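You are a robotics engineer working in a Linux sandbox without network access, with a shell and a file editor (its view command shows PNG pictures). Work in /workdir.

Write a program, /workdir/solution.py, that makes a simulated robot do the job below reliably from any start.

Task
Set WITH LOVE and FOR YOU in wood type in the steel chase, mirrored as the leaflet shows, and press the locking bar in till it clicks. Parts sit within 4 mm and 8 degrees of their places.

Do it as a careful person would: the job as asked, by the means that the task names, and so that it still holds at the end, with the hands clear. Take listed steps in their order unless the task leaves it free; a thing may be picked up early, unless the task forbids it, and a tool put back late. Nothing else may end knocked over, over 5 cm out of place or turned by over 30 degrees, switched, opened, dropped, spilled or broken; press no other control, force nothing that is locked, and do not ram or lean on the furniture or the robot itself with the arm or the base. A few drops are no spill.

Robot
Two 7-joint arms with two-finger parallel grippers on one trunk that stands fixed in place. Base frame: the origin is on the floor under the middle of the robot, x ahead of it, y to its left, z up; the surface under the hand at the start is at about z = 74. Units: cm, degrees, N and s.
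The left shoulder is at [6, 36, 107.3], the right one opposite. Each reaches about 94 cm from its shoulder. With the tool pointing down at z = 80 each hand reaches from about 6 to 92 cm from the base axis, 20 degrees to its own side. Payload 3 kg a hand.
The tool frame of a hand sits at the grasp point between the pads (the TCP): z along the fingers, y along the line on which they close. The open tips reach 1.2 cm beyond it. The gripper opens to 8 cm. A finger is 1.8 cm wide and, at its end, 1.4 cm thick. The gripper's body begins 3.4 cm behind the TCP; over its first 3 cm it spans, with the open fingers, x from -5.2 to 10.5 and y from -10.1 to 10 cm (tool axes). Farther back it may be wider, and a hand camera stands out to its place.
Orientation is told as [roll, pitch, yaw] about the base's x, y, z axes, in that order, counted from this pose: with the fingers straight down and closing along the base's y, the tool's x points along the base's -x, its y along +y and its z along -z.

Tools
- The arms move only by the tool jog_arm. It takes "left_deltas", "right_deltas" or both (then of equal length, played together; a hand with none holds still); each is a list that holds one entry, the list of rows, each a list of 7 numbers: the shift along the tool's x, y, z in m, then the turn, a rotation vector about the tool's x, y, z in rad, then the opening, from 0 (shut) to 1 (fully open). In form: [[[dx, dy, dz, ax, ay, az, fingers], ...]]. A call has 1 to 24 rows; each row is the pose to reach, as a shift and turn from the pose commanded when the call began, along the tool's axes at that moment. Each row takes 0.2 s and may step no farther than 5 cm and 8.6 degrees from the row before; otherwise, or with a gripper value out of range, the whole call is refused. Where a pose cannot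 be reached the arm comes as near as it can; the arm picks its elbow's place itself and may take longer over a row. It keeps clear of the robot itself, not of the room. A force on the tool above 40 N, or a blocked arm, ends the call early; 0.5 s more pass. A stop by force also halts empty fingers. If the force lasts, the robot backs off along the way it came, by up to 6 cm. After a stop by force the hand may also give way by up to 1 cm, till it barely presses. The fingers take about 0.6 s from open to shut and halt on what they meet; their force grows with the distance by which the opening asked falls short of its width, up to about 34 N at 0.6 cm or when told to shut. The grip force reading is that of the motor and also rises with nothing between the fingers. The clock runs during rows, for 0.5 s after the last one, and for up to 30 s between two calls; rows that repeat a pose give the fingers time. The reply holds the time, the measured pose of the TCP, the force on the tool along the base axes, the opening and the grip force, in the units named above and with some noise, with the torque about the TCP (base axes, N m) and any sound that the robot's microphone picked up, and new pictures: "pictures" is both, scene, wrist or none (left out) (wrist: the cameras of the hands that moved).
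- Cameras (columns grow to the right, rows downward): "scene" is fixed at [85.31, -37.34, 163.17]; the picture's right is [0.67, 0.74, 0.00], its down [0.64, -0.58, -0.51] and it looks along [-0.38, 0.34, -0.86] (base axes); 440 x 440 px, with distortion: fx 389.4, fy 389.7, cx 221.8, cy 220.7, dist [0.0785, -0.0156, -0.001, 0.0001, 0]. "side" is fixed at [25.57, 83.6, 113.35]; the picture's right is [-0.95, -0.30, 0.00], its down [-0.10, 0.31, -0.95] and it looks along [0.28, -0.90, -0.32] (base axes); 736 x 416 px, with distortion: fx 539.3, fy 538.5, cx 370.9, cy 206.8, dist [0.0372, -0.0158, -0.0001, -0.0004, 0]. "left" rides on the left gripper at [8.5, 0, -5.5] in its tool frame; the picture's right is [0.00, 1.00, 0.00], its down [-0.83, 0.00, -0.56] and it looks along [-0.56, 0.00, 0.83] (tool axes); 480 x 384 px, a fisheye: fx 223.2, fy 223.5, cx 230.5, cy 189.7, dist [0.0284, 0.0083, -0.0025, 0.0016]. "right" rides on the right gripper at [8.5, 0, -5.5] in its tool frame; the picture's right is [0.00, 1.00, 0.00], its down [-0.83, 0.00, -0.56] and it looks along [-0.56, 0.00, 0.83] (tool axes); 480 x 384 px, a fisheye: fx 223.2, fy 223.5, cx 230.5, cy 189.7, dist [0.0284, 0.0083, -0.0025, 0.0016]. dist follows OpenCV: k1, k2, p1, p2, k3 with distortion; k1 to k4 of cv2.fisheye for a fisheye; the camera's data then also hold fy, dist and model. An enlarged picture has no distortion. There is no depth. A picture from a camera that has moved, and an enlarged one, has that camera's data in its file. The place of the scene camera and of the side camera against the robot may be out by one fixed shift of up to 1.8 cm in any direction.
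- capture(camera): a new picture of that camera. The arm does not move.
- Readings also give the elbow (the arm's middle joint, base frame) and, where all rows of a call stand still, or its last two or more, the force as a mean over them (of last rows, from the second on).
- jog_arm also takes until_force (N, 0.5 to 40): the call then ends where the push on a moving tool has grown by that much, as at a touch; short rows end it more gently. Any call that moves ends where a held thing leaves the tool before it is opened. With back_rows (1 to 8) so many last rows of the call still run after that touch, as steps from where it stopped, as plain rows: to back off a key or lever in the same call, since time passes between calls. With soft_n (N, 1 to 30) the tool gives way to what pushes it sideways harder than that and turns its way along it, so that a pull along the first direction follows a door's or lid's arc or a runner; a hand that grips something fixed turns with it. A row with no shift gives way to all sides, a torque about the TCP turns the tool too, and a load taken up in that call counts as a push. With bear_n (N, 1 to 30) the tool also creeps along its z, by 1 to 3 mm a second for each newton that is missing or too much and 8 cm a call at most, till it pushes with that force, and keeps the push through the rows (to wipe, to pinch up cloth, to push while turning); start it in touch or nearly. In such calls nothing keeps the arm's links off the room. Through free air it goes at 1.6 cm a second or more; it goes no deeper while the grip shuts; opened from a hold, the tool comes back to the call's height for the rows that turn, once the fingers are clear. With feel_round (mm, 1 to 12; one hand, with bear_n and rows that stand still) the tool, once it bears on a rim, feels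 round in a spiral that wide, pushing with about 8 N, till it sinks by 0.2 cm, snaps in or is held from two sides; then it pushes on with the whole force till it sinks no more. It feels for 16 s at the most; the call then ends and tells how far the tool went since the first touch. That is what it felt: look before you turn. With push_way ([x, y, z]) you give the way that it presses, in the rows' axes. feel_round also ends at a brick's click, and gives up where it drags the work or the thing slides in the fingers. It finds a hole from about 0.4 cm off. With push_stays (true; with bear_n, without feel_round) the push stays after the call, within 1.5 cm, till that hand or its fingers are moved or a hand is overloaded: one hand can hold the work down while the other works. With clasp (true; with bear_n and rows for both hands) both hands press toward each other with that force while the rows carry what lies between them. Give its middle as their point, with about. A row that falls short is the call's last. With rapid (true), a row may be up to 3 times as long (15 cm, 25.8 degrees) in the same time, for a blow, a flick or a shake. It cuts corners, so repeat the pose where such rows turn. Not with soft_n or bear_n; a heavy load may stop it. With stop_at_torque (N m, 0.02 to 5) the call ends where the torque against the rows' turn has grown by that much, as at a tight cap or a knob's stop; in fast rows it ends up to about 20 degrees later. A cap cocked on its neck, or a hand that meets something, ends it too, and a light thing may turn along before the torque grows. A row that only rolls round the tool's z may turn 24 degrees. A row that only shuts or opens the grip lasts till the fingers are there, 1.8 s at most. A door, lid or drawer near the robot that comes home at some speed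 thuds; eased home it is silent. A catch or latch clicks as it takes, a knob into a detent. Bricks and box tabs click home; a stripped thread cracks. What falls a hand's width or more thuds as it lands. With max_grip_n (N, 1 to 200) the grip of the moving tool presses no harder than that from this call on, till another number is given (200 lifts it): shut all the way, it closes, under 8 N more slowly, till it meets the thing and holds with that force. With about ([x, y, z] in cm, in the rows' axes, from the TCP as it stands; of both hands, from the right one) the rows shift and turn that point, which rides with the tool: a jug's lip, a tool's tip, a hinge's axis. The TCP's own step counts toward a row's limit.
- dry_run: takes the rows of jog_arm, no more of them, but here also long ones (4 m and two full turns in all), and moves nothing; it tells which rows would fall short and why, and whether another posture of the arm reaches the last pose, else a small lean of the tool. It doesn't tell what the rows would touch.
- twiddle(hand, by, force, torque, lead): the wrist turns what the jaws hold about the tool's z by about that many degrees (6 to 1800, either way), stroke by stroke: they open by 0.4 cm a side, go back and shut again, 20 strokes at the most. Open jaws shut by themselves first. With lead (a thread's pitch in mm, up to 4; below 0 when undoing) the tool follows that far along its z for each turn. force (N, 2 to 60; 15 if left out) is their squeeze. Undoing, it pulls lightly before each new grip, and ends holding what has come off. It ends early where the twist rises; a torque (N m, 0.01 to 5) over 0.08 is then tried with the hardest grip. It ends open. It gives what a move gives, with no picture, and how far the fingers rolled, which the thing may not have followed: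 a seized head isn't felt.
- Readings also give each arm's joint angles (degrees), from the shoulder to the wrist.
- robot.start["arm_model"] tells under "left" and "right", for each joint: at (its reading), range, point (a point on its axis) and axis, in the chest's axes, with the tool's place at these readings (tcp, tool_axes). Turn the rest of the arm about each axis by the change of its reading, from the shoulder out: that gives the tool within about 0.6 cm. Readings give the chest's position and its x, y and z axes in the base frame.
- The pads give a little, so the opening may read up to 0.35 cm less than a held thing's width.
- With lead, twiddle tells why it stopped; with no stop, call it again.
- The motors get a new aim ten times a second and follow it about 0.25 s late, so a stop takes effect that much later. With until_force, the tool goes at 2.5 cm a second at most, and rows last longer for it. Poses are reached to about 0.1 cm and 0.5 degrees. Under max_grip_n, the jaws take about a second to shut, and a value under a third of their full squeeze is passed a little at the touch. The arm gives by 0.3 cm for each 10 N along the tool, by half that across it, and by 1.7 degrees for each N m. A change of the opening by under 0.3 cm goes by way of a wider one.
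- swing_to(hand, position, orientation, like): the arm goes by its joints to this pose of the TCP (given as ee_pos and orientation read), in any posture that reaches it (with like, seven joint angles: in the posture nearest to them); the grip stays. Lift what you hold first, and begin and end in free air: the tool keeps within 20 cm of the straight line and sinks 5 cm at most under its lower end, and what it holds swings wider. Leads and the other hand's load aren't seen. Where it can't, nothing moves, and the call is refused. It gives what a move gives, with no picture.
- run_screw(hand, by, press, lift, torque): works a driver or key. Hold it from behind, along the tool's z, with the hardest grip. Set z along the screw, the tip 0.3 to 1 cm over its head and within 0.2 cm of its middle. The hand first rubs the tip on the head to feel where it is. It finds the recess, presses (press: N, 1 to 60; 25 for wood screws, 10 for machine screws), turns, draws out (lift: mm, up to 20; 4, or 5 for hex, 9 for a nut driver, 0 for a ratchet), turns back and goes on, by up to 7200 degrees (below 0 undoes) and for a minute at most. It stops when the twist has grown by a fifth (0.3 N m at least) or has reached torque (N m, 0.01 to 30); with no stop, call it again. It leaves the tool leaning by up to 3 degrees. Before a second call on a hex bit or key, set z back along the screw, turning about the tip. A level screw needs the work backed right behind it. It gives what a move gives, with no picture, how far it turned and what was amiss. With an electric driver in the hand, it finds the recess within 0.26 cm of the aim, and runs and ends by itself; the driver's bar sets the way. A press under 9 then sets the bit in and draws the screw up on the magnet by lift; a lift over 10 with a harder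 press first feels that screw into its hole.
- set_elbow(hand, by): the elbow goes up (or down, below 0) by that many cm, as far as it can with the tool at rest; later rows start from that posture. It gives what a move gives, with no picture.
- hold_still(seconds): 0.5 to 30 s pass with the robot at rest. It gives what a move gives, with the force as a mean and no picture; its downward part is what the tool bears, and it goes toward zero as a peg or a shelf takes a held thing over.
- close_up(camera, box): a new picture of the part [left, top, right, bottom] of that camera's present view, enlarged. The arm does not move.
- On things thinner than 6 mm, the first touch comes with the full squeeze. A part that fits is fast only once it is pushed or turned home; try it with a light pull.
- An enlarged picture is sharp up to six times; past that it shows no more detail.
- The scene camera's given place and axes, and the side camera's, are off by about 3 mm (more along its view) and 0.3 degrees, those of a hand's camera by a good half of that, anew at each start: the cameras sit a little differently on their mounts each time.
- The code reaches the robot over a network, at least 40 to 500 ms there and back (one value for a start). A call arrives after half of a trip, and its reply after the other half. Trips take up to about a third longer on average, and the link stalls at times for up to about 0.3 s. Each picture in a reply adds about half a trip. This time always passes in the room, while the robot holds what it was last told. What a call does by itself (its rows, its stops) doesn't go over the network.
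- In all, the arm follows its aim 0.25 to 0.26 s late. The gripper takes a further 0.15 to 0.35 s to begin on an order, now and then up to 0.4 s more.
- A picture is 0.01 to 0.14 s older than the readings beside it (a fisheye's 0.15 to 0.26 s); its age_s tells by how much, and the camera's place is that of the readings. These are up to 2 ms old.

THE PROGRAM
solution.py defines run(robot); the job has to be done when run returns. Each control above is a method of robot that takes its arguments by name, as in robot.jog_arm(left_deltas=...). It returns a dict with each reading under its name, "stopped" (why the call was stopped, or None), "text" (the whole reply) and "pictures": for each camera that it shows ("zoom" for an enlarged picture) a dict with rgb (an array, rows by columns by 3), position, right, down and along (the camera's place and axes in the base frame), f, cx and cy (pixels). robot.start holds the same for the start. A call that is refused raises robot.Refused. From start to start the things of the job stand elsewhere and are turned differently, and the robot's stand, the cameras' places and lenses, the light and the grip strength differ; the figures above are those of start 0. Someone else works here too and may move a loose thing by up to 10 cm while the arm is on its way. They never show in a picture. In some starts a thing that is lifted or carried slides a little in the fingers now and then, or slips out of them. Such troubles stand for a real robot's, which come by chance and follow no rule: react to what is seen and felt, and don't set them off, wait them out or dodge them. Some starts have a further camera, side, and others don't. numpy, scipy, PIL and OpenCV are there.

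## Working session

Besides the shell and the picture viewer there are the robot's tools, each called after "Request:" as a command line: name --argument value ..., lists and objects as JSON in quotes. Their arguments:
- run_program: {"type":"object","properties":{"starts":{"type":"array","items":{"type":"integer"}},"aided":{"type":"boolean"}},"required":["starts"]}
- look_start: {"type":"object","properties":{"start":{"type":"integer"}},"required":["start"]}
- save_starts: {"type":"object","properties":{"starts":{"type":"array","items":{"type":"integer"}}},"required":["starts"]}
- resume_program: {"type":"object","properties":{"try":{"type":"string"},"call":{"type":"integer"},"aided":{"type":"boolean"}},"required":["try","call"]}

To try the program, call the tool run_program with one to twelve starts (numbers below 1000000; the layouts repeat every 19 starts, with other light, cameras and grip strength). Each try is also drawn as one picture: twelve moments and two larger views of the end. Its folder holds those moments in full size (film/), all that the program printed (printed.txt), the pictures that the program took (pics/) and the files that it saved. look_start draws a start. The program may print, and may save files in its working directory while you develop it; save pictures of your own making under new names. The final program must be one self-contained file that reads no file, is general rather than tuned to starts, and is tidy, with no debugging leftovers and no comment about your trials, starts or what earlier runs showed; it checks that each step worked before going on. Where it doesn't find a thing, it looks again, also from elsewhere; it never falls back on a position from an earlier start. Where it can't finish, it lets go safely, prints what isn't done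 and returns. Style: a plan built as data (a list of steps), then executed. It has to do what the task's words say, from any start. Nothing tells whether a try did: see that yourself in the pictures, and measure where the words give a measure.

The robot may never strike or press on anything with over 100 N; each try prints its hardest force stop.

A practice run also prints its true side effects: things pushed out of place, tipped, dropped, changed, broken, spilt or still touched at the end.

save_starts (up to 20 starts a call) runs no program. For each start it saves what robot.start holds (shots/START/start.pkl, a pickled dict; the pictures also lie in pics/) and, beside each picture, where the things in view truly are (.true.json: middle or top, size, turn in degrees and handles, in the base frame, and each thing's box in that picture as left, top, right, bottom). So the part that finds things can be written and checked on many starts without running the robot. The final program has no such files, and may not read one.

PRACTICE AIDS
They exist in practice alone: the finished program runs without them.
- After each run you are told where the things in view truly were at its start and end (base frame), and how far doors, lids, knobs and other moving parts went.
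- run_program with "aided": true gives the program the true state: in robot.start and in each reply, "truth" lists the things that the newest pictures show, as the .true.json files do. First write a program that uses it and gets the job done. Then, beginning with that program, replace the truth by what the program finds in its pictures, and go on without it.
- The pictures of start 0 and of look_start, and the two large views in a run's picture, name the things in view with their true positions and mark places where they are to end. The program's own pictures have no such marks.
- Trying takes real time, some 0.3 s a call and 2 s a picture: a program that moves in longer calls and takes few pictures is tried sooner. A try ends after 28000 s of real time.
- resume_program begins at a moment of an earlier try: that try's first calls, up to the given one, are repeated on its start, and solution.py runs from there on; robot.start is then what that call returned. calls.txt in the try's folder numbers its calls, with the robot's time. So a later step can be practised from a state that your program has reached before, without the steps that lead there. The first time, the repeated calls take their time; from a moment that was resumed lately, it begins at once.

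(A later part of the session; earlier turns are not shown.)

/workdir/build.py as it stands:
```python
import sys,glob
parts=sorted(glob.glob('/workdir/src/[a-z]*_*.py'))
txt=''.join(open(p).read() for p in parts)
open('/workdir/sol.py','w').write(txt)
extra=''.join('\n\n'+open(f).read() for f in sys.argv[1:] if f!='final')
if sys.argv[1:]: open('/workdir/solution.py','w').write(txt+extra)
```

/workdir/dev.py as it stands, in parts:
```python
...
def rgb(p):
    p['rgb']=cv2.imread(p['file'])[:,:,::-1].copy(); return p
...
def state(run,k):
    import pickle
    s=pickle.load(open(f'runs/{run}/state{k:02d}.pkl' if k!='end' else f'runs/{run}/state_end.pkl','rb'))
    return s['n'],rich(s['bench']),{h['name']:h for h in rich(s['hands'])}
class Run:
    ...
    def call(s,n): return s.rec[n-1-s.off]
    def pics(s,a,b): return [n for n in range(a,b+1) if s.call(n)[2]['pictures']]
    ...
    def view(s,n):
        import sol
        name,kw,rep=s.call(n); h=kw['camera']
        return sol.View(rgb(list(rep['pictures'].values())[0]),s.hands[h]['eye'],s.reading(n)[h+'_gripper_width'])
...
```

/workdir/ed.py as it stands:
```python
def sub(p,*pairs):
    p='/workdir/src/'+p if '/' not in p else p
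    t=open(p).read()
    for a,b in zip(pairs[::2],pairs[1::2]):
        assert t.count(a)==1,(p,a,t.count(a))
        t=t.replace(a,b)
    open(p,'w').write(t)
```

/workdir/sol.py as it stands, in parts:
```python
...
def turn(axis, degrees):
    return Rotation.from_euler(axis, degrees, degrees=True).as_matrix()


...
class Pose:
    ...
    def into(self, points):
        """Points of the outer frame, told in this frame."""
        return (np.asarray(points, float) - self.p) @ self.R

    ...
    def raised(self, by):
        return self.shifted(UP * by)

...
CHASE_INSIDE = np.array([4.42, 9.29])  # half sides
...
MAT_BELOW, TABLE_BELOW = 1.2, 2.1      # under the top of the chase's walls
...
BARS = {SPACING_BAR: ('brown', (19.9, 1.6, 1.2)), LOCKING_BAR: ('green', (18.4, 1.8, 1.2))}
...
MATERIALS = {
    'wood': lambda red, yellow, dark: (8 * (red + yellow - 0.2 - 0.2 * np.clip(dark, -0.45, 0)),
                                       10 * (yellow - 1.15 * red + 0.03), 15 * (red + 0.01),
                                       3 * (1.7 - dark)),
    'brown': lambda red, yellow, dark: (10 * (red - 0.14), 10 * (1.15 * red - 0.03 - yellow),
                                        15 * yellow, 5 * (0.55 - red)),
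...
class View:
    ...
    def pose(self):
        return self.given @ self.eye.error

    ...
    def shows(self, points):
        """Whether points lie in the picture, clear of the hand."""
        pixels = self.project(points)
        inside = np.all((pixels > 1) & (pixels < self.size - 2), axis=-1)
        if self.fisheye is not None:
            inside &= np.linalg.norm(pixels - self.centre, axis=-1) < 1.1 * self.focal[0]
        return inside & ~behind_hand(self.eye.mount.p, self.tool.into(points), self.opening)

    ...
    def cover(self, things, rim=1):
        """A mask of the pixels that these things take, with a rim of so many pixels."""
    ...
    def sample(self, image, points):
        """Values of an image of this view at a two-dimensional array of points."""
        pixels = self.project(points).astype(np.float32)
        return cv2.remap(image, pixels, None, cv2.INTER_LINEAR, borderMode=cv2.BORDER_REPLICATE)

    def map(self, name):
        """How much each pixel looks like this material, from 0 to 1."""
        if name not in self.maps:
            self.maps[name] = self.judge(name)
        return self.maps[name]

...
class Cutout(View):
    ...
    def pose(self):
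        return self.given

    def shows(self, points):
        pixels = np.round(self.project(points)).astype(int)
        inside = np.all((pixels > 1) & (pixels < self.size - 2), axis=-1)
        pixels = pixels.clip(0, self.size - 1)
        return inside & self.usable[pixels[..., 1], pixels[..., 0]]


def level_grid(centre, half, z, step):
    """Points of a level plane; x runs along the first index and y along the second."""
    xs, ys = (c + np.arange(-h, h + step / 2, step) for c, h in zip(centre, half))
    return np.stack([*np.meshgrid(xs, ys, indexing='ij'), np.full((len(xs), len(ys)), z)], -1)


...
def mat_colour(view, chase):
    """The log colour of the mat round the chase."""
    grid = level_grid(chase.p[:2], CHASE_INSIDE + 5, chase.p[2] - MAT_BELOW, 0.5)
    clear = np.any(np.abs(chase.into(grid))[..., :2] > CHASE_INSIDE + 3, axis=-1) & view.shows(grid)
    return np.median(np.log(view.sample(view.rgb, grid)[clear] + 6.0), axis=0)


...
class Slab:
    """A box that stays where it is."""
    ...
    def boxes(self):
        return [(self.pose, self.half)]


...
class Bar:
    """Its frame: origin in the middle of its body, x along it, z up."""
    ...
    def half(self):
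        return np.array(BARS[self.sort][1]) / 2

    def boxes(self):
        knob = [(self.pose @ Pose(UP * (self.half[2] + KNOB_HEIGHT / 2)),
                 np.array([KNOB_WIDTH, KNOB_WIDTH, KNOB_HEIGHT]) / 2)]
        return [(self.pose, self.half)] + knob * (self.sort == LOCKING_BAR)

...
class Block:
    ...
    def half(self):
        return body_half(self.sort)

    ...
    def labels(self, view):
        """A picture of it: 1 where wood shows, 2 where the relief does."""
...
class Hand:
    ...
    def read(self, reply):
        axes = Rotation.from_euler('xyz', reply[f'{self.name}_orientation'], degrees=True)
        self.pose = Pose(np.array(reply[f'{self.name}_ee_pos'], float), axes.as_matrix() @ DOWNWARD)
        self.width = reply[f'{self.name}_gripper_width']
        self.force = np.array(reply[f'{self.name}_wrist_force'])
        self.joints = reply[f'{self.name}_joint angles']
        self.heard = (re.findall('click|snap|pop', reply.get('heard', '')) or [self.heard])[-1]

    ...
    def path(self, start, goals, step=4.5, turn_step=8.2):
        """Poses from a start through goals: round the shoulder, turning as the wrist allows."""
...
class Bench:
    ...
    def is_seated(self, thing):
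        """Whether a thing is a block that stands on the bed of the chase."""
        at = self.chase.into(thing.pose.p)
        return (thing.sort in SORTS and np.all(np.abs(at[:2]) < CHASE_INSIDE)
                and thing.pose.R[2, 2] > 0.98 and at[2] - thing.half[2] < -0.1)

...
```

Request:
run_program --starts '[48,100,101,102,103,104,105,106]'

```text
start 48: the program ran to its end; ended at 2896 s after 2085 calls; force stops 0; side effects: none; picture: runs/018_start48/film.png
truly, at the start (base frame, cm): spacing bar middle [44.5, -2.2, 75.5], turned 93.0 degrees; letter w block middle [33.3, 15.6, 75.2], turned -57.0 degrees; letter i block middle [59.2, -33.6, 75.2], turned -99.0 degrees; letter t block middle [67.3, -26.7, 75.2], turned 7.0 degrees; letter h block middle [57.2, 35.9, 75.2], turned 2.0 degrees; space block middle [32.5, 8.7, 75.0], turned 172.0 degrees; letter l block middle [47.8, -23.5, 76.1], turned 161.0 degrees; letter o block middle [55.3, 13.8, 76.1], turned -18.0 degrees; letter v block middle [36.6, -34.7, 75.2], turned -5.0 degrees; letter e block middle [40.0, 26.1, 76.1], turned -24.0 degrees; heart block middle [33.4, -22.2, 75.2], turned 149.0 degrees; letter f block middle [66.7, -4.5, 75.3], turned 89.0 degrees; letter o block middle [32.6, 28.3, 75.1], turned -165.0 degrees; letter r block middle [65.0, 30.0, 75.0], turned -175.0 degrees; space block middle [61.6, 2.0, 75.9], turned 157.0 degrees; letter y block middle [35.5, 36.4, 75.2], turned 14.0 degrees
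truly, at the end (base frame, cm): spacing bar middle [52.4, 0.4, 75.8], turned 90.0 degrees; letter w block middle [55.1, -7.2, 76.4], turned -90.0 degrees; letter i block middle [55.1, -4.9, 76.4], turned -90.0 degrees; letter t block middle [54.6, -3.3, 76.4], turned -90.0 degrees; letter h block middle [54.6, -1.2, 76.4], turned -90.0 degrees; space block middle [32.5, 8.7, 75.0], turned 172.0 degrees; letter l block middle [54.6, 2.3, 76.4], turned -90.0 degrees; letter o block middle [54.6, 4.3, 76.4], turned -90.0 degrees; letter v block middle [54.7, 6.5, 76.4], turned -90.0 degrees; letter e block middle [54.6, 8.8, 76.4], turned -90.0 degrees; heart block middle [50.3, -7.7, 76.4], turned -90.0 degrees; letter f block middle [50.2, -5.6, 76.4], turned -90.0 degrees; letter o block middle [32.6, 28.3, 75.1], turned -165.0 degrees; letter r block middle [54.9, 27.9, 75.9], turned 179.0 degrees; space block middle [54.6, 0.6, 76.2], turned -90.0 degrees; letter y block middle [35.5, 36.4, 75.2], turned 14.0 degrees
Trouble: the R is not where it was.
Trouble: the space is not where it was.
Trouble: the E is not where it was.
Trouble: the R is not where it was.
Trouble: the R is not where it was.
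Trouble: the R is not where it was.
Trouble: the R is not where it was.
Trouble: the R is not where it was.
Trouble: the R is not where it was.
Trouble: the R is not where it was.
Not in place: R, space, Y, O, U, heart, locking bar.

start 100: the program ran to its end; ended at 1352 s after 1057 calls; force stops 0; side effects: none; picture: runs/018_start100/film.png
truly, at the start (base frame, cm): spacing bar middle [52.9, 0.5, 75.5], turned -89.0 degrees; letter w block middle [63.8, 25.0, 76.1], turned -179.0 degrees; letter i block middle [43.7, -35.1, 75.2], turned 35.0 degrees; letter t block middle [59.1, -31.5, 75.7], turned -152.0 degrees; letter h block middle [73.0, 7.8, 76.1], turned -106.0 degrees; space block middle [42.1, -17.2, 75.0], turned -57.0 degrees; letter l block middle [67.8, -15.4, 76.1], turned -15.0 degrees; letter o block middle [72.4, -1.6, 76.1], turned 76.0 degrees; letter v block middle [69.1, -35.0, 75.2], turned 85.0 degrees; letter e block middle [69.9, 26.5, 76.1], turned 153.0 degrees; heart block middle [58.1, -35.9, 75.2], turned 32.0 degrees; letter f block middle [75.3, -27.4, 75.2], turned 12.0 degrees; letter o block middle [55.6, 17.4, 76.1], turned -137.0 degrees; letter r block middle [68.7, 37.9, 75.2], turned 38.0 degrees; space block middle [74.5, -35.6, 75.0], turned -10.0 degrees; letter y block middle [43.2, 21.0, 75.2], turned -61.0 degrees
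truly, at the end (base frame, cm): spacing bar middle [62.3, 0.5, 75.8], turned -90.0 degrees; letter w block middle [64.4, -7.2, 76.4], turned -90.0 degrees; letter i block middle [64.4, -4.9, 76.4], turned 90.0 degrees; letter t block middle [64.4, -3.3, 76.4], turned -90.0 degrees; letter h block middle [64.4, -1.2, 76.4], turned -90.0 degrees; space block middle [60.2, 0.2, 76.2], turned -91.0 degrees; letter l block middle [64.4, 2.3, 76.4], turned -90.0 degrees; letter o block middle [60.2, 4.2, 76.4], turned 90.0 degrees; letter v block middle [64.4, 6.5, 76.4], turned -90.0 degrees; letter e block middle [64.4, 8.7, 76.4], turned -90.0 degrees; heart block middle [60.3, 8.7, 76.4], turned -90.0 degrees; letter f block middle [60.2, -5.7, 76.4], turned -90.0 degrees; letter o block middle [64.4, 4.3, 76.4], turned -90.0 degrees; letter r block middle [60.2, -1.5, 76.4], turned -90.0 degrees; space block middle [64.4, 0.6, 76.2], turned 90.0 degrees; letter y block middle [60.2, 2.0, 76.4], turned -91.0 degrees
Both lines are set and locked.

start 101: the program ran to its end; ended at 2341 s after 1665 calls; force stops 0; side effects: none; picture: runs/018_start101/film.png
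truly, at the start (base frame, cm): spacing bar middle [38.6, -0.3, 75.5], turned 97.0 degrees; letter w block middle [59.7, 14.8, 75.7], turned -152.0 degrees; letter i block middle [28.3, -3.2, 75.2], turned 98.0 degrees; letter t block middle [55.4, -32.1, 75.6], turned -26.0 degrees; letter h block middle [38.9, 18.7, 76.1], turned 20.0 degrees; space block middle [37.9, -28.2, 75.9], turned 114.0 degrees; letter l block middle [28.4, -14.3, 75.2], turned 80.0 degrees; letter o block middle [33.1, 26.8, 76.1], turned -7.0 degrees; letter v block middle [28.4, -20.1, 75.2], turned 43.0 degrees; letter e block middle [57.7, 32.8, 75.6], turned 141.0 degrees; heart block middle [33.1, 15.1, 76.1], turned -60.0 degrees; letter f block middle [39.0, -21.4, 76.1], turned 165.0 degrees; letter o block middle [34.7, 34.3, 75.3], turned -177.0 degrees; letter r block middle [47.0, 38.2, 75.2], turned -76.0 degrees; space block middle [49.5, -35.5, 75.0], turned -4.0 degrees; letter y block middle [27.8, 21.2, 75.2], turned -2.0 degrees
truly, at the end (base frame, cm): spacing bar middle [47.2, 0.4, 75.8], turned 90.0 degrees; letter w block middle [49.3, -7.2, 76.4], turned -90.0 degrees; letter i block middle [49.3, -4.9, 76.4], turned 90.0 degrees; letter t block middle [49.3, -3.3, 76.4], turned -90.0 degrees; letter h block middle [49.3, -1.2, 76.4], turned -90.0 degrees; space block middle [49.3, 0.6, 76.2], turned -90.0 degrees; letter l block middle [49.3, 2.3, 76.4], turned -90.0 degrees; letter o block middle [49.3, 4.3, 76.4], turned -90.0 degrees; letter v block middle [49.3, 6.6, 76.4], turned -90.0 degrees; letter e block middle [49.3, 8.8, 76.4], turned -90.0 degrees; heart block middle [45.1, -7.7, 76.4], turned -90.0 degrees; letter f block middle [45.0,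 -5.7, 76.4], turned -90.0 degrees; letter o block middle [45.1, 4.1, 76.4], turned 90.0 degrees; letter r block middle [45.1, -1.5, 76.4], turned -90.0 degrees; space block middle [45.1, 0.2, 76.2], turned -90.0 degrees; letter y block middle [45.1, 2.0, 76.4], turned -90.0 degrees
Trouble: the H slipped out of the fingers.
Trouble: the right arm does not reach where it was sent.
Trouble: the O slipped out of the fingers.
Trouble: the heart slipped out of the fingers.
Trouble: the locking bar slipped out of the fingers.
Trouble: the locking bar slipped out of the fingers.
Both lines are set and locked.

start 102: the program ran to its end; ended at 1862 s after 1577 calls; force stops 0; side effects: none; picture: runs/018_start102/film.png
truly, at the start (base frame, cm): spacing bar middle [52.9, 0.5, 75.5], turned -89.0 degrees; letter w block middle [43.7, 16.0, 75.6], turned 153.0 degrees; letter i block middle [42.9, -24.0, 75.2], turned -77.0 degrees; letter t block middle [75.7, -7.0, 75.0], turned -112.0 degrees; letter h block middle [63.0, 35.1, 75.2], turned 92.0 degrees; space block middle [77.7, -30.5, 75.0], turned -13.0 degrees; letter l block middle [47.1, -18.7, 76.1], turned 130.0 degrees; letter o block middle [47.8, 31.1, 76.1], turned 91.0 degrees; letter v block middle [72.1, -36.3, 75.2], turned -3.0 degrees; letter e block middle [70.9, 26.3, 76.1], turned -72.0 degrees; heart block middle [70.6, 13.9, 76.1], turned -85.0 degrees; letter f block middle [76.1, -0.9, 74.9], turned -15.0 degrees; letter o block middle [54.0, 22.8, 76.1], turned -53.0 degrees; letter r block middle [61.4, 21.2, 76.1], turned -91.0 degrees; space block middle [71.2, -25.4, 75.9], turned 145.0 degrees; letter y block middle [44.0, 25.4, 75.6], turned 120.0 degrees
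truly, at the end (base frame, cm): spacing bar middle [62.3, 0.5, 75.8], turned -90.0 degrees; letter w block middle [64.3, -7.2, 76.4], turned -90.0 degrees; letter i block middle [64.4, -4.9, 76.4], turned -90.0 degrees; letter t block middle [64.4, -3.2, 76.4], turned -90.0 degrees; letter h block middle [64.4, -1.1, 76.4], turned -90.0 degrees; space block middle [60.2, 0.3, 76.2], turned 90.0 degrees; letter l block middle [64.4, 2.4, 76.4], turned -90.0 degrees; letter o block middle [60.2, -3.6, 76.4], turned 90.0 degrees; letter v block middle [64.4, 6.7, 76.4], turned -90.0 degrees; letter e block middle [64.4, 8.8, 76.4], turned -90.0 degrees; heart block middle [60.2, -7.7, 76.4], turned -90.0 degrees; letter f block middle [60.2, -5.7, 76.4], turned -90.0 degrees; letter o block middle [64.4, 4.5, 76.4], turned -90.0 degrees; letter r block middle [60.2, -1.4, 76.4], turned -90.0 degrees; space block middle [64.4, 0.7, 76.2], turned -90.0 degrees; letter y block middle [60.2, 2.1, 76.4], turned -90.0 degrees
Trouble: the I is not where it was.
Trouble: the fingers met something on the way to the R.
Trouble: the chase is not where it was.
Both lines are set and locked.

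start 103: the program ran to its end; ended at 2847 s after 2056 calls; force stops 0; side effects: none; picture: runs/018_start103/film.png
truly, at the start (base frame, cm): spacing bar middle [31.4, 2.1, 74.6], turned -88.0 degrees; letter w block middle [60.1, 19.2, 76.1], turned 112.0 degrees; letter i block middle [32.6, -23.8, 75.2], turned -173.0 degrees; letter t block middle [58.5, -42.3, 75.0], turned -17.0 degrees; letter h block middle [65.4, 11.4, 75.1], turned -143.0 degrees; space block middle [65.8, -22.1, 75.0], turned 142.0 degrees; letter l block middle [43.4, -35.8, 76.1], turned -22.0 degrees; letter o block middle [43.4, 7.2, 76.1], turned -14.0 degrees; letter v block middle [45.7, -23.6, 76.1], turned 18.0 degrees; letter e block middle [65.3, -0.1, 75.2], turned -83.0 degrees; heart block middle [31.5, -15.6, 75.2], turned -35.0 degrees; letter f block middle [47.2, -36.5, 76.1], turned 173.0 degrees; letter o block middle [54.1, 24.4, 75.1], turned -66.0 degrees; letter r block middle [33.1, 20.1, 75.0], turned 92.0 degrees; space block middle [66.9, -34.5, 75.0], turned 129.0 degrees; letter y block middle [45.6, 14.4, 76.1], turned 90.0 degrees
truly, at the end (base frame, cm): spacing bar middle [52.3, -9.5, 75.8], turned -90.0 degrees; letter w block middle [54.4, -17.1, 76.4], turned -90.0 degrees; letter i block middle [54.4, -14.9, 76.4], turned -90.0 degrees; letter t block middle [54.4, -13.2, 76.4], turned -90.0 degrees; letter h block middle [54.4, -11.1, 76.4], turned -90.0 degrees; space block middle [54.4, -9.3, 76.2], turned -90.0 degrees; letter l block middle [54.4, -7.7, 76.4], turned -90.0 degrees; letter o block middle [50.2, -5.7, 76.4], turned 90.0 degrees; letter v block middle [54.4, -3.3, 76.4], turned -90.0 degrees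; letter e block middle [54.3, -1.1, 76.4], turned -90.0 degrees; heart block middle [50.2, -17.7, 76.4], turned -90.0 degrees; letter f block middle [50.2, -15.7, 76.4], turned -90.0 degrees; letter o block middle [50.2, -13.6, 76.4], turned 90.0 degrees; letter r block middle [50.2, -11.4, 76.4], turned -90.0 degrees; space block middle [50.2, -9.6, 76.2], turned -90.0 degrees; letter y block middle [50.2, -7.9, 76.4], turned -90.0 degrees
Trouble: the T slipped out of the fingers.
Trouble: the O slipped out of the fingers.
Trouble: the O slipped out of the fingers.
Trouble: the U slipped out of the fingers.
Trouble: the locking bar slipped out of the fingers.
Both lines are set and locked.

start 104: the program ran to its end; ended at 1878 s after 1266 calls; force stops 0; side effects: none; picture: runs/018_start104/film.png
truly, at the start (base frame, cm): spacing bar middle [42.9, 0.5, 75.5], turned -89.0 degrees; letter w block middle [64.9, -15.0, 75.6], turned 18.0 degrees; letter i block middle [31.7, 11.9, 75.2], turned 79.0 degrees; letter t block middle [32.2, -21.8, 75.3], turned 93.0 degrees; letter h block middle [43.2, 26.1, 76.1], turned -137.0 degrees; space block middle [53.7, -26.5, 75.9], turned 121.0 degrees; letter l block middle [33.1, -27.4, 74.9], turned -110.0 degrees; letter o block middle [49.4, 33.7, 75.1], turned -122.0 degrees; letter v block middle [59.6, -36.1, 75.2], turned 17.0 degrees; letter e block middle [62.3, -3.7, 76.1], turned 174.0 degrees; heart block middle [66.6, -28.6, 75.2], turned 26.0 degrees; letter f block middle [44.5, -16.5, 76.1], turned 167.0 degrees; letter o block middle [65.4, 24.1, 75.2], turned -23.0 degrees; letter r block middle [36.4, 20.2, 76.1], turned -170.0 degrees; space block middle [45.4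, -21.1, 75.9], turned -81.0 degrees; letter y block middle [55.0, 16.0, 76.1], turned 118.0 degrees
truly, at the end (base frame, cm): spacing bar middle [52.3, 0.6, 75.8], turned -90.0 degrees; letter w block middle [54.4, -7.2, 76.4], turned -90.0 degrees; letter i block middle [54.4, -4.9, 76.4], turned 90.0 degrees; letter t block middle [54.4, -3.2, 76.4], turned -90.0 degrees; letter h block middle [54.4, -1.1, 76.4], turned -90.0 degrees; space block middle [54.4, 0.7, 76.2], turned -90.0 degrees; letter l block middle [54.4, 2.3, 76.4], turned -90.0 degrees; letter o block middle [50.2, 4.2, 76.4], turned 90.0 degrees; letter v block middle [54.4, 6.7, 76.4], turned -90.0 degrees; letter e block middle [54.4, 8.8, 76.4], turned -90.0 degrees; heart block middle [50.2, 8.7, 76.4], turned -90.0 degrees; letter f block middle [50.2, -5.7, 76.4], turned -90.0 degrees; letter o block middle [50.2, -3.6, 76.4], turned -90.0 degrees; letter r block middle [50.2, -1.5, 76.4], turned -90.0 degrees; space block middle [50.2, 0.3, 76.2], turned 90.0 degrees; letter y block middle [50.2, 2.0, 76.4], turned -90.0 degrees
Trouble: the chase is not where it was.
Both lines are set and locked.

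start 105: the program ran to its end; ended at 1892 s after 1555 calls; force stops 0; side effects: none; picture: runs/018_start105/film.png
truly, at the start (base frame, cm): spacing bar middle [44.5, -2.2, 75.5], turned 93.0 degrees; letter w block middle [33.3, 15.6, 75.2], turned -57.0 degrees; letter i block middle [59.2, -33.6, 75.2], turned -99.0 degrees; letter t block middle [67.3, -26.7, 75.2], turned 7.0 degrees; letter h block middle [57.2, 35.9, 75.2], turned 2.0 degrees; space block middle [32.5, 8.7, 75.0], turned 172.0 degrees; letter l block middle [47.8, -23.5, 76.1], turned 161.0 degrees; letter o block middle [55.3, 13.8, 76.1], turned -18.0 degrees; letter v block middle [36.6, -34.7, 75.2], turned -5.0 degrees; letter e block middle [40.0, 26.1, 76.1], turned -24.0 degrees; heart block middle [33.4, -22.2, 75.2], turned 149.0 degrees; letter f block middle [66.7, -4.5, 75.3], turned 89.0 degrees; letter o block middle [32.6, 28.3, 75.1], turned -165.0 degrees; letter r block middle [65.0, 30.0, 75.0], turned -175.0 degrees; space block middle [61.6, 2.0, 75.9], turned 157.0 degrees; letter y block middle [35.5, 36.4, 75.2], turned 14.0 degrees
truly, at the end (base frame, cm): spacing bar middle [52.3, 0.4, 75.8], turned 90.0 degrees; letter w block middle [54.4, -7.2, 76.4], turned -90.0 degrees; letter i block middle [54.4, -5.0, 76.4], turned -90.0 degrees; letter t block middle [54.4, -3.3, 76.4], turned -90.0 degrees; letter h block middle [54.4, -1.2, 76.4], turned -90.0 degrees; space block middle [54.4, 0.6, 76.2], turned -90.0 degrees; letter l block middle [54.4, 2.3, 76.4], turned -90.0 degrees; letter o block middle [54.4, 4.3, 76.4], turned 90.0 degrees; letter v block middle [54.4, 6.6, 76.4], turned -90.0 degrees; letter e block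 middle [54.4, 8.8, 76.4], turned -90.0 degrees; heart block middle [50.1, -7.7, 76.4], turned -90.0 degrees; letter f block middle [50.2, -5.6, 76.4], turned -90.0 degrees; letter o block middle [50.2, 4.3, 76.4], turned 90.0 degrees; letter r block middle [50.2, -1.4, 76.4], turned -90.0 degrees; space block middle [50.2, 0.4, 76.2], turned 90.0 degrees; letter y block middle [50.2, 2.1, 76.4], turned -90.0 degrees
Trouble: the L has slid in the fingers.
Trouble: the fingers met something on the way to the R.
Trouble: the fingers met something on the way to the R.
Both lines are set and locked.

start 106: the program ran to its end; ended at 1696 s after 1345 calls; force stops 0; side effects: none; picture: runs/018_start106/film.png
truly, at the start (base frame, cm): spacing bar middle [47.9, -4.5, 75.5], turned -89.0 degrees; letter w block middle [37.4, 7.1, 75.2], turned -31.0 degrees; letter i block middle [48.5, -34.0, 76.1], turned 83.0 degrees; letter t block middle [60.3, -38.8, 75.3], turned -176.0 degrees; letter h block middle [49.5, 22.5, 76.1], turned -126.0 degrees; space block middle [40.7, -21.7, 75.9], turned -74.0 degrees; letter l block middle [53.8, -31.4, 76.1], turned -22.0 degrees; letter o block middle [66.1, 20.7, 76.1], turned -127.0 degrees; letter v block middle [70.0, -20.1, 75.2], turned 15.0 degrees; letter e block middle [37.9, -1.7, 75.2], turned 22.0 degrees; heart block middle [67.1, 6.8, 76.1], turned -162.0 degrees; letter f block middle [67.7, -29.0, 76.1], turned 147.0 degrees; letter o block middle [41.3, 30.6, 75.2], turned -105.0 degrees; letter r block middle [51.8, 31.1, 75.2], turned -159.0 degrees; space block middle [37.8, -26.6, 75.0], turned -143.0 degrees; letter y block middle [72.3, 23.8, 75.2], turned -121.0 degrees
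truly, at the end (base frame, cm): spacing bar middle [57.4, -4.5, 75.8], turned -90.0 degrees; letter w block middle [59.5, -12.2, 76.4], turned -90.0 degrees; letter i block middle [59.5, -9.9, 76.4], turned -90.0 degrees; letter t block middle [59.5, -8.3, 76.4], turned -90.0 degrees; letter h block middle [59.5, -6.1, 76.4], turned -90.0 degrees; space block middle [59.5, -4.3, 76.2], turned 90.0 degrees; letter l block middle [59.5, -2.7, 76.4], turned -90.0 degrees; letter o block middle [55.2, -8.7, 76.4], turned -90.0 degrees; letter v block middle [59.5, 1.6, 76.4], turned -90.0 degrees; letter e block middle [59.5, 3.8, 76.4], turned -90.0 degrees; heart block middle [55.2, -12.7, 76.4], turned -90.0 degrees; letter f block middle [55.1, -10.7, 76.4], turned -90.0 degrees; letter o block middle [55.2, -0.9, 76.4], turned -90.0 degrees; letter r block middle [55.2, -6.5, 76.4], turned -90.0 degrees; space block middle [55.2, -4.8, 76.2], turned -90.0 degrees; letter y block middle [55.2, -3.0, 76.4], turned -90.0 degrees
Trouble: the fingers did not get hold of the I.
Trouble: the I slipped out of the fingers.
Trouble: the H has slid in the fingers.
Both lines are set and locked.
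```

```bash
cd /workdir && export OMP_NUM_THREADS=1 && python3 build.py; grep -n '!!' runs/018_start48/log.txt | cut -c1-80 | head -5; cat > t49.py <<'E'
"""show pictures and wood maps of given calls: RUN call..."""
from dev import *
from sol import *
np.set_printoptions(precision=2, suppress=True, linewidth=220)
R=Run(sys.argv[1]); ims=[]
print({h:d['eye'].tint for h,d in R.hands.items()})
for c in map(int,sys.argv[2:]):
    v=R.view(c); a=cv2.resize(v.rgb[:,:,::-1],(320,320)); m=cv2.resize((v.map('wood')*255).astype(np.uint8),(320,320))
    ims.append(np.vstack([a,cv2.cvtColor(m,cv2.COLOR_GRAY2BGR)]))
cv2.imwrite('w/a.png',np.hstack(ims))
E
python3 t49.py 018_start48 $(grep '!!' runs/018_start48/log.txt | head -5 | sed 's/\[ *\([0-9]*\).*/\1/')
```

```text
78:[ 302  433.6] !! the R is not where it was
186:[ 664  959.4] !! the space is not where it was
267:[ 904 1298.6] !! the E is not where it was
406:[1317 1917.6] !! the R is not where it was
437:[1445 2079.6] !! the R is not where it was
{'left': array([4.91, 4.71, 4.61]), 'right': array([4.82, 4.72, 4.57])}
```

View /workdir/w/a.png

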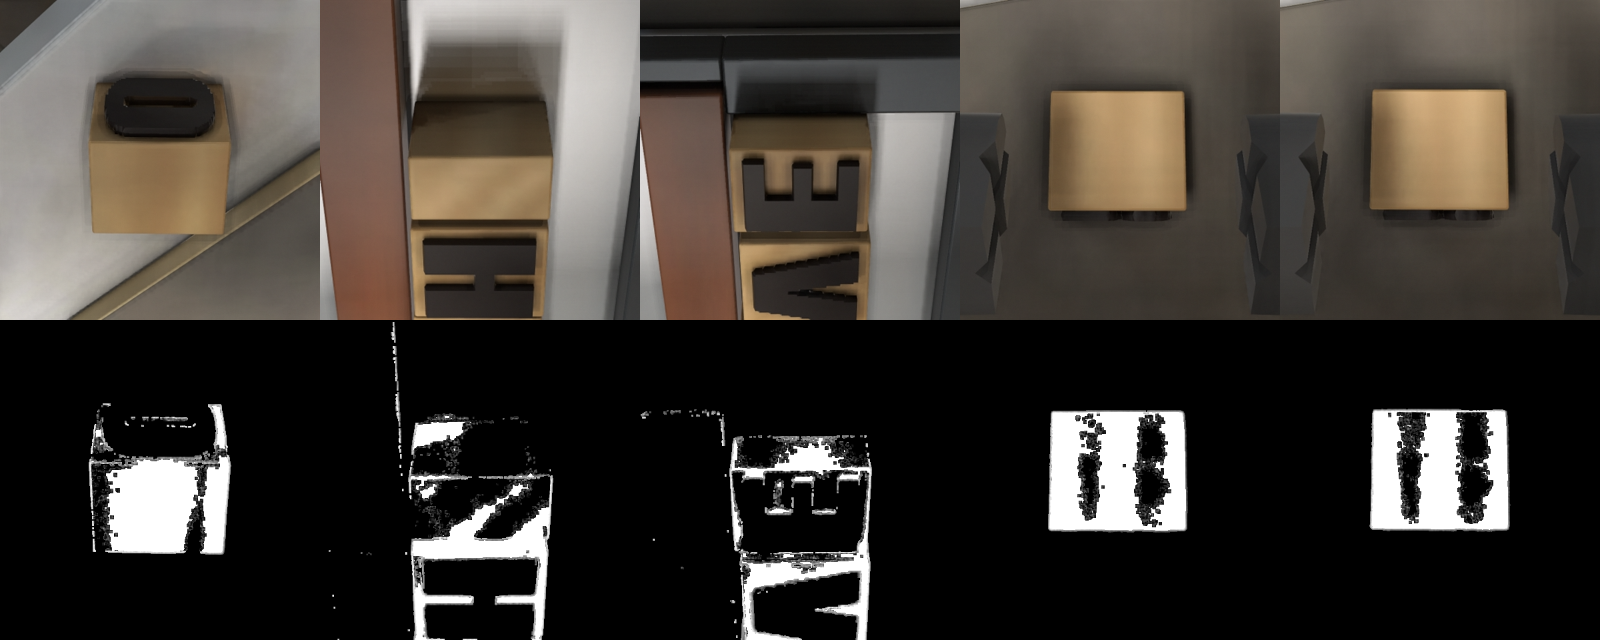

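```bash
cd /workdir && export OMP_NUM_THREADS=1 && cat > t50.py <<'E'
"""colour of mat and wood per picture"""
from dev import *
from sol import *
import re
np.set_printoptions(precision=2, suppress=True, linewidth=220)
def ry(c): return np.array([c[0]-c[1],c[1]-c[2],c.mean()])
for run in sys.argv[1:]:
    R=Run(run,0); B=R.bench; n0=state(run,0)[0]
    print(run,{h:ry(d['eye'].tint) for h,d in R.hands.items()})
    for c in R.pics(1,n0):
        if R.call(c)[0]=='capture':
            v=R.view(c); print('  ',c,R.call(c)[1]['camera'],ry(mat_colour(v,B.chase)))
E
python3 t50.py 018_start48; python3 - <<'E'
import os,sys; os.chdir('/workdir'); sys.path.insert(0,'.')
from dev import *
R=Run('018_start48',0)
cs=[c for c in R.pics(1,120) if R.call(c)[0]=='capture' and R.call(c)[1]['camera']=='left'][:4]
cv2.imwrite('w/a.png',np.hstack([R.view(c).rgb[:,:,::-1] for c in cs]))
E
```

```text
018_start48 {'left': array([0.2 , 0.1 , 4.74]), 'right': array([0.1 , 0.14, 4.7 ])}
   3 right [0.11 0.15 4.76]
   5 right [0.12 0.14 4.83]
   8 right [0.11 0.14 4.71]
   27 left [0.19 0.1  4.76]
   47 left [0.11 0.1  4.89]
   53 left [0.11 0.1  4.83]
   60 left [0.1  0.1  4.79]
   69 right [0.11 0.15 4.75]
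   79 right [0.13 0.13 4.78]
   88 right [0.12 0.15 4.73]
```

View /workdir/w/a.png

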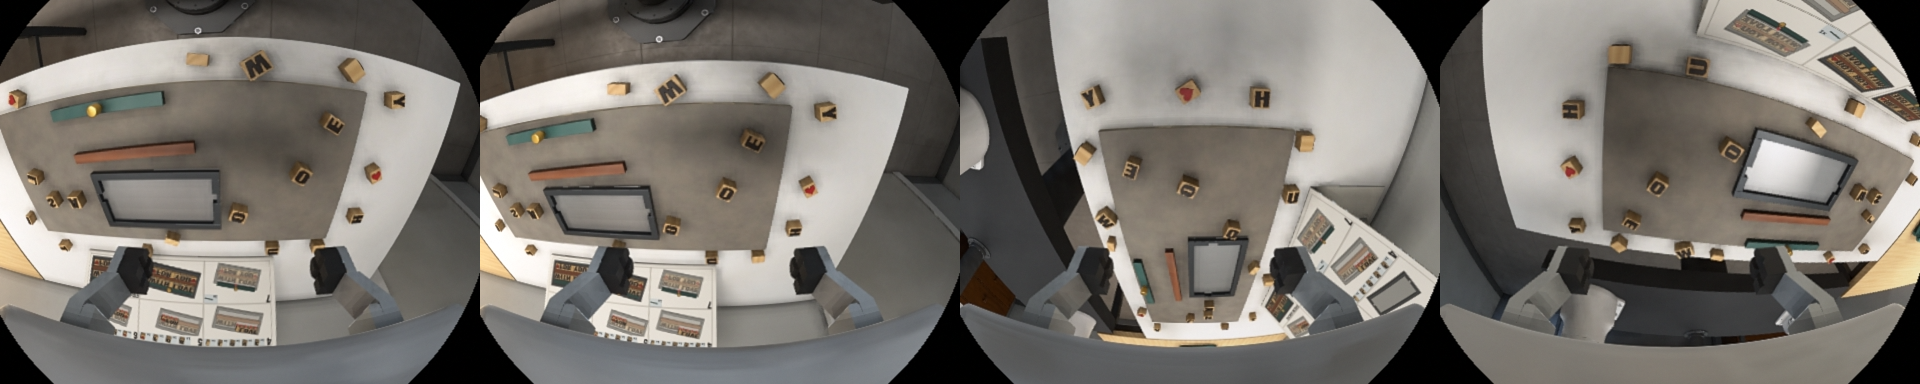

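```bash
cd /workdir && export OMP_NUM_THREADS=1 && python3 - <<'E'
from ed import sub
sub('d_chase.py','''    grid = level_grid(chase.p[:2], CHASE_INSIDE + 5, chase.p[2] - MAT_BELOW, 0.5)
    clear = np.any(np.abs(chase.into(grid))[..., :2] > CHASE_INSIDE + 3, axis=-1) & view.shows(grid)
    return np.median(np.log(view.sample(view.rgb, grid)[clear] + 6.0), axis=0)
''','''    grid = level_grid(chase.p[:2] - (2, 0), CHASE_INSIDE + (7, 10), chase.p[2] - MAT_BELOW, 0.5)
    clear = np.any(np.abs(chase.into(grid))[..., :2] > CHASE_INSIDE + 3, axis=-1) & view.shows(grid)
    logs = np.log(view.sample(cv2.blur(view.rgb.astype(np.float32), (3, 3)), grid)[clear] + 6)
    brightness = logs.mean(axis=1, keepdims=True)
    return np.median(logs - brightness, axis=0) + np.median(brightness)
''')
E
python3 build.py; cat > t50.py <<'E'
"""colour of mat and wood per picture"""
from dev import *
from sol import *
import re
np.set_printoptions(precision=2, suppress=True, linewidth=220)
def ry(c): return np.array([c[0]-c[1],c[1]-c[2],c.mean()])
for run in sys.argv[1:]:
    R=Run(run,0); B=R.bench; n0=state(run,0)[0]
    for h,d in R.hands.items():
        cs=[c for c in R.pics(6,n0) if R.call(c)[0]=='capture' and R.call(c)[1]['camera']==h]
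        A=np.array([ry(mat_colour(R.view(c),B.chase)) for c in cs])
        print(run,h[0],'old',ry(d['eye'].tint),'new',A[0],'range',A.min(0),A.max(0))
E
python3 t50.py 018_start{48,100,101,102,103,104,105,106}
```

```text
018_start48 l old [0.2  0.1  4.74] new [0.08 0.1  4.77] range [0.07 0.1  4.77] [0.08 0.1  4.88]
018_start48 r old [0.1  0.14 4.7 ] new [0.1  0.14 4.7 ] range [0.1  0.14 4.7 ] [0.1  0.14 4.79]
018_start100 l old [0.04 0.04 4.54] new [0.03 0.05 4.54] range [0.03 0.05 4.54] [0.03 0.05 4.59]
018_start100 r old [0.06 0.07 4.53] new [0.06 0.07 4.51] range [0.06 0.07 4.51] [0.06 0.07 4.69]
018_start101 l old [0.13 0.11 4.9 ] new [0.09 0.11 4.88] range [0.09 0.11 4.88] [0.09 0.11 4.94]
018_start101 r old [0.09 0.12 4.56] new [0.08 0.12 4.52] range [0.08 0.11 4.52] [0.08 0.12 4.67]
018_start102 l old [0.07 0.11 4.87] new [0.07 0.1  4.85] range [0.07 0.1  4.85] [0.07 0.1  4.94]
018_start102 r old [0.1  0.13 4.64] new [0.09 0.13 4.61] range [0.09 0.13 4.51] [0.09 0.13 4.66]
018_start103 l old [0.06 0.12 4.64] new [0.07 0.12 4.62] range [0.07 0.12 4.62] [0.07 0.12 4.67]
018_start103 r old [0.07 0.12 4.47] new [0.07 0.12 4.45] range [0.06 0.12 4.45] [0.07 0.12 4.49]
018_start104 l old [0.1  0.17 4.85] new [0.09 0.18 4.81] range [0.09 0.18 4.81] [0.09 0.18 4.87]
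018_start104 r old [0.08 0.2  4.52] new [0.07 0.2  4.49] range [0.07 0.2  4.48] [0.07 0.2  4.55]
018_start105 l old [0.15 0.1  4.76] new [0.08 0.09 4.81] range [0.08 0.09 4.81] [0.08 0.09 4.96]
018_start105 r old [0.16 0.12 4.58] new [0.14 0.13 4.58] range [0.14 0.13 4.57] [0.14 0.13 4.67]
018_start106 l old [0.04 0.06 4.6 ] new [0.03 0.06 4.57] range [0.03 0.06 4.57] [0.03 0.06 4.7 ]
018_start106 r old [0.09 0.07 4.73] new [0.07 0.07 4.69] range [0.07 0.07 4.59] [0.07 0.07 4.71]
```

```bash
cd /workdir && export OMP_NUM_THREADS=1 && cat > t51.py <<'E'
"""margins of the colour rules"""
from dev import *
from sol import *
import re
np.set_printoptions(precision=2, suppress=True, linewidth=220)
def fix_tints(R,run):
    n0,B,_=state(run,0)
    for h,d in R.hands.items():
        c=[c for c in R.pics(6,n0) if R.call(c)[0]=='capture' and R.call(c)[1]['camera']==h][0]
        d['eye'].tint=mat_colour(R.view(c),B.chase)
if __name__=='__main__':
  for run in sys.argv[1:]:
    R=Run(run,0); fix_tints(R,run); log=open(f'runs/{run}/log.txt').read(); acc={}
    for m in re.finditer(r'\[ *(\d+) [^\n]*= True ([\w ]+)@\[([^\]]*)\] tilt0 yaw(\S+)',log):
        c=int(m[1]); v=R.view(c); h=R.call(c)[1]['camera']; p=np.array(m[3].split(),float); pose=Pose(p,turn('z',float(m[4])))
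        if m[2] in BARS:
            t=Bar(m[2],pose); mask=v.cover([Slab(pose,t.half)],0)*(1-v.cover([Slab(*b) for b in t.boxes()[1:]],5)); mat=t.material
            g=np.indices(mask.shape); 
        else:
            t=Block(m[2],pose); mask=(t.labels(v)==1).astype(np.uint8); mat='wood'
            if R.bench.is_seated(t): mask*=v.cover([Slab(pose.raised(t.half[2]),t.half*(1,1,0))],0)
        mask=cv2.erode(mask,np.ones((11,11)))>0
        logs=np.log(cv2.GaussianBlur(v.rgb.astype(np.float32),(0,0),0.7)[mask]+6)-v.eye.tint
        acc.setdefault((h,mat),[]).append(np.stack([logs[:,0]-logs[:,1],logs[:,1]-logs[:,2],-logs.mean(1)],1)[::7])
    for (h,mat),L in sorted(acc.items()):
        A=np.vstack(L); M=np.array(MATERIALS[mat](*A.T))
        print(run[4:],h[0],mat,'r',np.percentile(A[:,0],[3,50,97]),'y',np.percentile(A[:,1],[3,50,97]),'d',np.percentile(A[:,2],[3,50,97]),'fail',(M<0).mean(1))
E
python3 t51.py 018_start{48,100,101,102} > w/o1.txt & python3 t51.py 018_start{103,104,105,106} > w/o2.txt; wait; cat w/o1.txt w/o2.txt | sort -k3,3 -s
```

```text
start48 r brown r [0.3  0.34 0.38] y [0.12 0.18 0.24] d [-0.02  0.16  0.42] fail [0.01 0.   0.01 0.  ]
start100 l brown r [0.25 0.32 0.37] y [0.09 0.17 0.23] d [0.19 0.37 0.51] fail [0. 0. 0. 0.]
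start101 r brown r [0.3  0.34 0.38] y [0.13 0.18 0.24] d [-0.15  0.    0.24] fail [0. 0. 0. 0.]
start102 l brown r [0.25 0.32 0.36] y [0.08 0.16 0.22] d [0.29 0.46 0.68] fail [0. 0. 0. 0.]
start103 r brown r [0.33 0.37 0.39] y [0.17 0.21 0.25] d [-0.11  0.04  0.32] fail [0. 0. 0. 0.]
start104 l brown r [0.26 0.32 0.36] y [0.09 0.17 0.22] d [0.24 0.4  0.62] fail [0. 0. 0. 0.]
start105 r brown r [0.3  0.35 0.39] y [0.14 0.19 0.25] d [-0.2  -0.02  0.17] fail [0. 0. 0. 0.]
start106 r brown r [0.34 0.37 0.39] y [0.17 0.22 0.26] d [0.03 0.15 0.48] fail [0. 0. 0. 0.]
start101 r green r [-0.37 -0.33 -0.24] y [-0.06 -0.04  0.06] d [0.13 0.25 1.18] fail [0. 0.]
start102 l green r [-0.44 -0.35 -0.28] y [-0.05 -0.03 -0.01] d [0.05 0.59 0.93] fail [0. 0.]
start103 r green r [-0.38 -0.34 -0.26] y [-0.05 -0.04  0.07] d [0.15 0.24 1.26] fail [0. 0.]
start104 l green r [-0.36 -0.3  -0.27] y [-0.06 -0.04  0.  ] d [0.18 0.42 0.8 ] fail [0. 0.]
start105 r green r [-0.47 -0.42 -0.31] y [-0.04 -0.02  0.  ] d [0.25 0.44 0.63] fail [0. 0.]
start106 r green r [-0.37 -0.33 -0.24] y [-0.05 -0.02  0.06] d [0.36 0.48 1.42] fail [0. 0.]
start48 l wood r [0.1  0.15 0.19] y [0.18 0.26 0.33] d [-0.14  0.28  0.82] fail [0. 0. 0. 0.]
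start48 r wood r [0.12 0.15 0.19] y [0.23 0.28 0.33] d [-0.49 -0.07  0.36] fail [0. 0. 0. 0.]
start100 l wood r [0.11 0.15 0.19] y [0.2  0.27 0.34] d [-0.39  0.07  0.48] fail [0. 0. 0. 0.]
start100 r wood r [0.12 0.15 0.2 ] y [0.23 0.29 0.36] d [-0.47 -0.14  0.41] fail [0. 0. 0. 0.]
start101 l wood r [0.11 0.15 0.19] y [0.2  0.26 0.33] d [-0.29  0.19  0.66] fail [0. 0. 0. 0.]
start101 r wood r [0.11 0.15 0.24] y [0.23 0.28 0.4 ] d [-0.48 -0.1   0.51] fail [0. 0. 0. 0.]
start102 l wood r [0.1  0.14 0.18] y [0.2  0.26 0.32] d [-0.26  0.18  0.6 ] fail [0. 0. 0. 0.]
start102 r wood r [0.12 0.15 0.22] y [0.23 0.29 0.38] d [-0.24  0.06  0.55] fail [0. 0. 0. 0.]
start103 l wood r [0.11 0.15 0.19] y [0.2  0.29 0.34] d [-0.39  0.11  0.53] fail [0. 0. 0. 0.]
start103 r wood r [0.12 0.16 0.21] y [0.24 0.29 0.35] d [-0.59 -0.21  0.38] fail [0. 0. 0. 0.]
start104 l wood r [0.1  0.16 0.21] y [0.19 0.29 0.36] d [-0.23  0.2   0.92] fail [0. 0. 0. 0.]
start104 r wood r [0.1  0.14 0.19] y [0.2  0.28 0.34] d [-0.55 -0.18  0.28] fail [0. 0. 0. 0.]
start105 l wood r [0.1  0.14 0.2 ] y [0.2  0.27 0.34] d [-0.47 -0.08  0.55] fail [0. 0. 0. 0.]
start105 r wood r [0.11 0.15 0.19] y [0.21 0.29 0.33] d [-0.51 -0.14  0.22] fail [0. 0. 0. 0.]
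start106 l wood r [0.12 0.15 0.2 ] y [0.21 0.28 0.34] d [-0.42  0.05  0.55] fail [0. 0. 0. 0.]
start106 r wood r [0.12 0.16 0.2 ] y [0.24 0.29 0.35] d [-0.29  0.08  0.69] fail [0. 0. 0. 0.]
```

```bash
cd /workdir && show(){ n=$(grep "!! .*$2" runs/$1/log.txt | sed -n "${3:-1}p" | sed 's/\[ *\([0-9]*\).*/\1/'); echo "--- $1 $n"; ./lq $1 $((n-${4:-14})) $((n+${5:-0})) 170 | grep -v '^[0-9]* inspect\|measure_chase' | tail -${6:-6}; }; show 018_start101 'not reach' 1 20; show 018_start102 'I is not'; show 018_start102 'fingers met'; show 018_start102 'chase is not' 1 14 40; show 018_start104 'chase is not' 1 14 40; show 018_start105 'fingers met'; show 018_start105 'fingers met' 2; show 018_start106 'not get hold'; for s in 101 103; do sed -n '/STEP 19/,$p' runs/018_start$s/log.txt | grep 'locking bar@\|!!' | grep -v '> confirm' | cut -c1-110; done
```

```text
--- 018_start101 625
611 jog 3.0} [49.7 5.0 77.7] [-0.1 0. 89.9] F [0. 1.2 0.3] w 2.4 STOP10
612 wiggle from -0.0 at [ 0.0 0.5 -0. ]
618 = True O@[49.6 4.6 76.2] yaw-90 mf 0.0
618 ==== STEP 8 V [1.3 6.2]
623 > pick right V@[ 28.4 -20. 75.0] yaw43 take [ 28.3 -20.0 76.6 ] yaw-137 open4.1 leave [49.6 6.8 77.8 ] yaw90
625 !! the right arm does not reach where it was sent
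--- 018_start102 241
230 jog 3.0} [64.6 -6.7 77.9 ] [ 0. 0.1 -90.3] F [-1.1 -0.3 1. ] w 2.4 STOP10
231 wiggle from 0.0 at [-0.0 0.4 0.0]
237 = True W@[64.7 -7.2 76.2] yaw-89 mf 0.0
237 ==== STEP 2 I [ 1.3 -5.3]
239 > pick right I@[ 42.8 -24.0 75.0] yaw103 take [ 43.0 -24.5 76.6] yaw-76 open4.1 leave [64.7 -4.3 77.8] yaw90
241 !! the I is not where it was
--- 018_start102 861
855 = True O@[60.3 -3.6 76.2] yaw-90 mf 0.0
855 ==== STEP 13 R [-3.0 -1.9]
856 > pick left R@[61.4 21.1 75.9] yaw-90 take [61.4 21.2 77.5] yaw-90 open2.9 leave [60.2 -1.3 77.8] yaw-90
858 = True R@[61.5 21.2 75.9] yaw-90 mf 0.0
861 jog 3.0} [61.5 21.2 78.3] [ -0.2 0. -90.4] F [ 0.9 0.3 -0.6] w 2.8 STOP7
861 !! the fingers met something on the way to the R
--- 018_start102 1389
1388 in hand: moved [-0.0 0.0 0.0] [-0.0 0.4 -0.2] w 1.4 mf 0.0 0.00000000000000044
1389 !! the chase is not where it was
1390 > put_down left [51.4 1.0 75.5] yaw-89
1396 jog 2.5} [51.2 1.0 77.6] [ 0. -0.2 -179.9] F [ 0.4 -0.1 0.4] w 1.4 STOP13
--- 018_start104 1086
1085 in hand: moved [-0.0 0.0 0.0] [-0.1 0.4 -0.1] w 1.5 mf 0.0 0.00000000000000044
1086 !! the chase is not where it was
1087 > put_down right [41.3 1.1 75.5] yaw-89
1092 jog 2.5} [41.2 1.1 77.6] [ 0. -0.5 -179.8] F [-0.2 -0.6 0.7] w 1.5 STOP13
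--- 018_start105 1060
1054 > pick left R@[32.6 28.2 75.0] tilt90 yaw118 rivO(1),R(1),S(1),U(1),U(1) take [32.6 28.2 75.8] yaw-43 open2.9 leave [38.4 22.0 76.7] yaw40
1056 = True R@[32.7 28.1 75.0] tilt90 yaw41 rivO(1),R(1),S(1),U(1),U(1) mf 0.0
1060 jog 3.0} [32.6 28.0 76.1] [ -0.1 -0.2 -43.7] F [1.2 0.1 0. ] w 2.8 STOP9
1060 !! the fingers met something on the way to the R
--- 018_start105 1189
1182 > pick right R@[32.7 28.1 75.0] tilt90 yaw41 rivO(1),R(1),S(1),U(1),U(1) take [32.7 28.1 75.8] yaw46 open2.6 leave [38.4 22.0 76.7] yaw-180
1184 = True R@[32.6 28.2 75.0] tilt90 yaw156 rivO(1),R(1),S(1),U(1),U(1) mf 0.0
1189 jog 3.0} [32.6 28.2 76.1] [ 0.1 -0.3 46.8] F [ 0.2 -0.4 -0.8] w 2.7 STOP9
1189 !! the fingers met something on the way to the R
--- 018_start106 193
180 > pick right I@[ 48.4 -34.0 75.9] yaw-96 take [ 48.4 -33.5 77.5] yaw83 open4.1 leave [59.6 -9.3 77.8] yaw89
182 = True I@[ 48.4 -34.0 75.9] yaw-96 mf 0.0
193 !! the fingers did not get hold of the I
[1351 1969.0] > pick right locking bar@[32.52  0.5  75.5 ] tilt0 yaw89.0 take [32.27  0.5  77.65] yaw-181.0 le
[1356 1975.7]  = True locking bar@[32.51  0.54 75.5 ] tilt0 yaw88.9 in chase [-15.8   -0.02  -0.6 ] mf 0.05
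[1365 1989.5] !! the locking bar slipped out of the fingers
[1449 2084.6]      locking bar@[32.53  0.41 75.5 ] tilt0 yaw88.1
[1477 2115.0] > pick right locking bar@[32.53  0.41 75.5 ] tilt0 yaw88.1 take [32.28  0.42 77.65] yaw-181.9 le
[1482 2121.5]  = True locking bar@[32.52  0.46 75.5 ] tilt0 yaw87.9 in chase [-15.79  -0.1   -0.6 ] mf 0.05
[1496 2142.5] !! the locking bar slipped out of the fingers
[1578 2232.3]      locking bar@[34.56 -3.2  75.5 ] tilt0 yaw70.4
[1606 2262.3] > pick right locking bar@[34.56 -3.2  75.5 ] tilt0 yaw70.4 take [34.32 -3.11 77.65] yaw-199.6 le
[1611 2268.5]  = True locking bar@[34.6  -3.13 75.5 ] tilt0 yaw70.2 in chase [-13.71  -3.69  -0.6 ] mf 0.04
[1861 2619.2] > pick right locking bar@[37.49 -9.49 75.52] tilt0 yaw89.2 take [37.24 -9.49 77.67] yaw-180.8 le
[1866 2628.7]  = True locking bar@[37.48 -9.44 75.53] tilt0 yaw89.1 in chase [-15.86   0.03  -0.6 ] mf 0.05
[1878 2645.6] !! the locking bar slipped out of the fingers
[1967 2747.9]      locking bar@[37.52 -9.38 75.53] tilt0 yaw88.9
[1994 2768.1] > pick right locking bar@[37.52 -9.38 75.53] tilt0 yaw88.9 take [37.27 -9.38 77.68] yaw-181.1 le
[1999 2777.4]  = True locking bar@[37.44 -9.32 75.53] tilt0 yaw88.8 in chase [-15.9    0.15  -0.6 ] mf 0.05
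```

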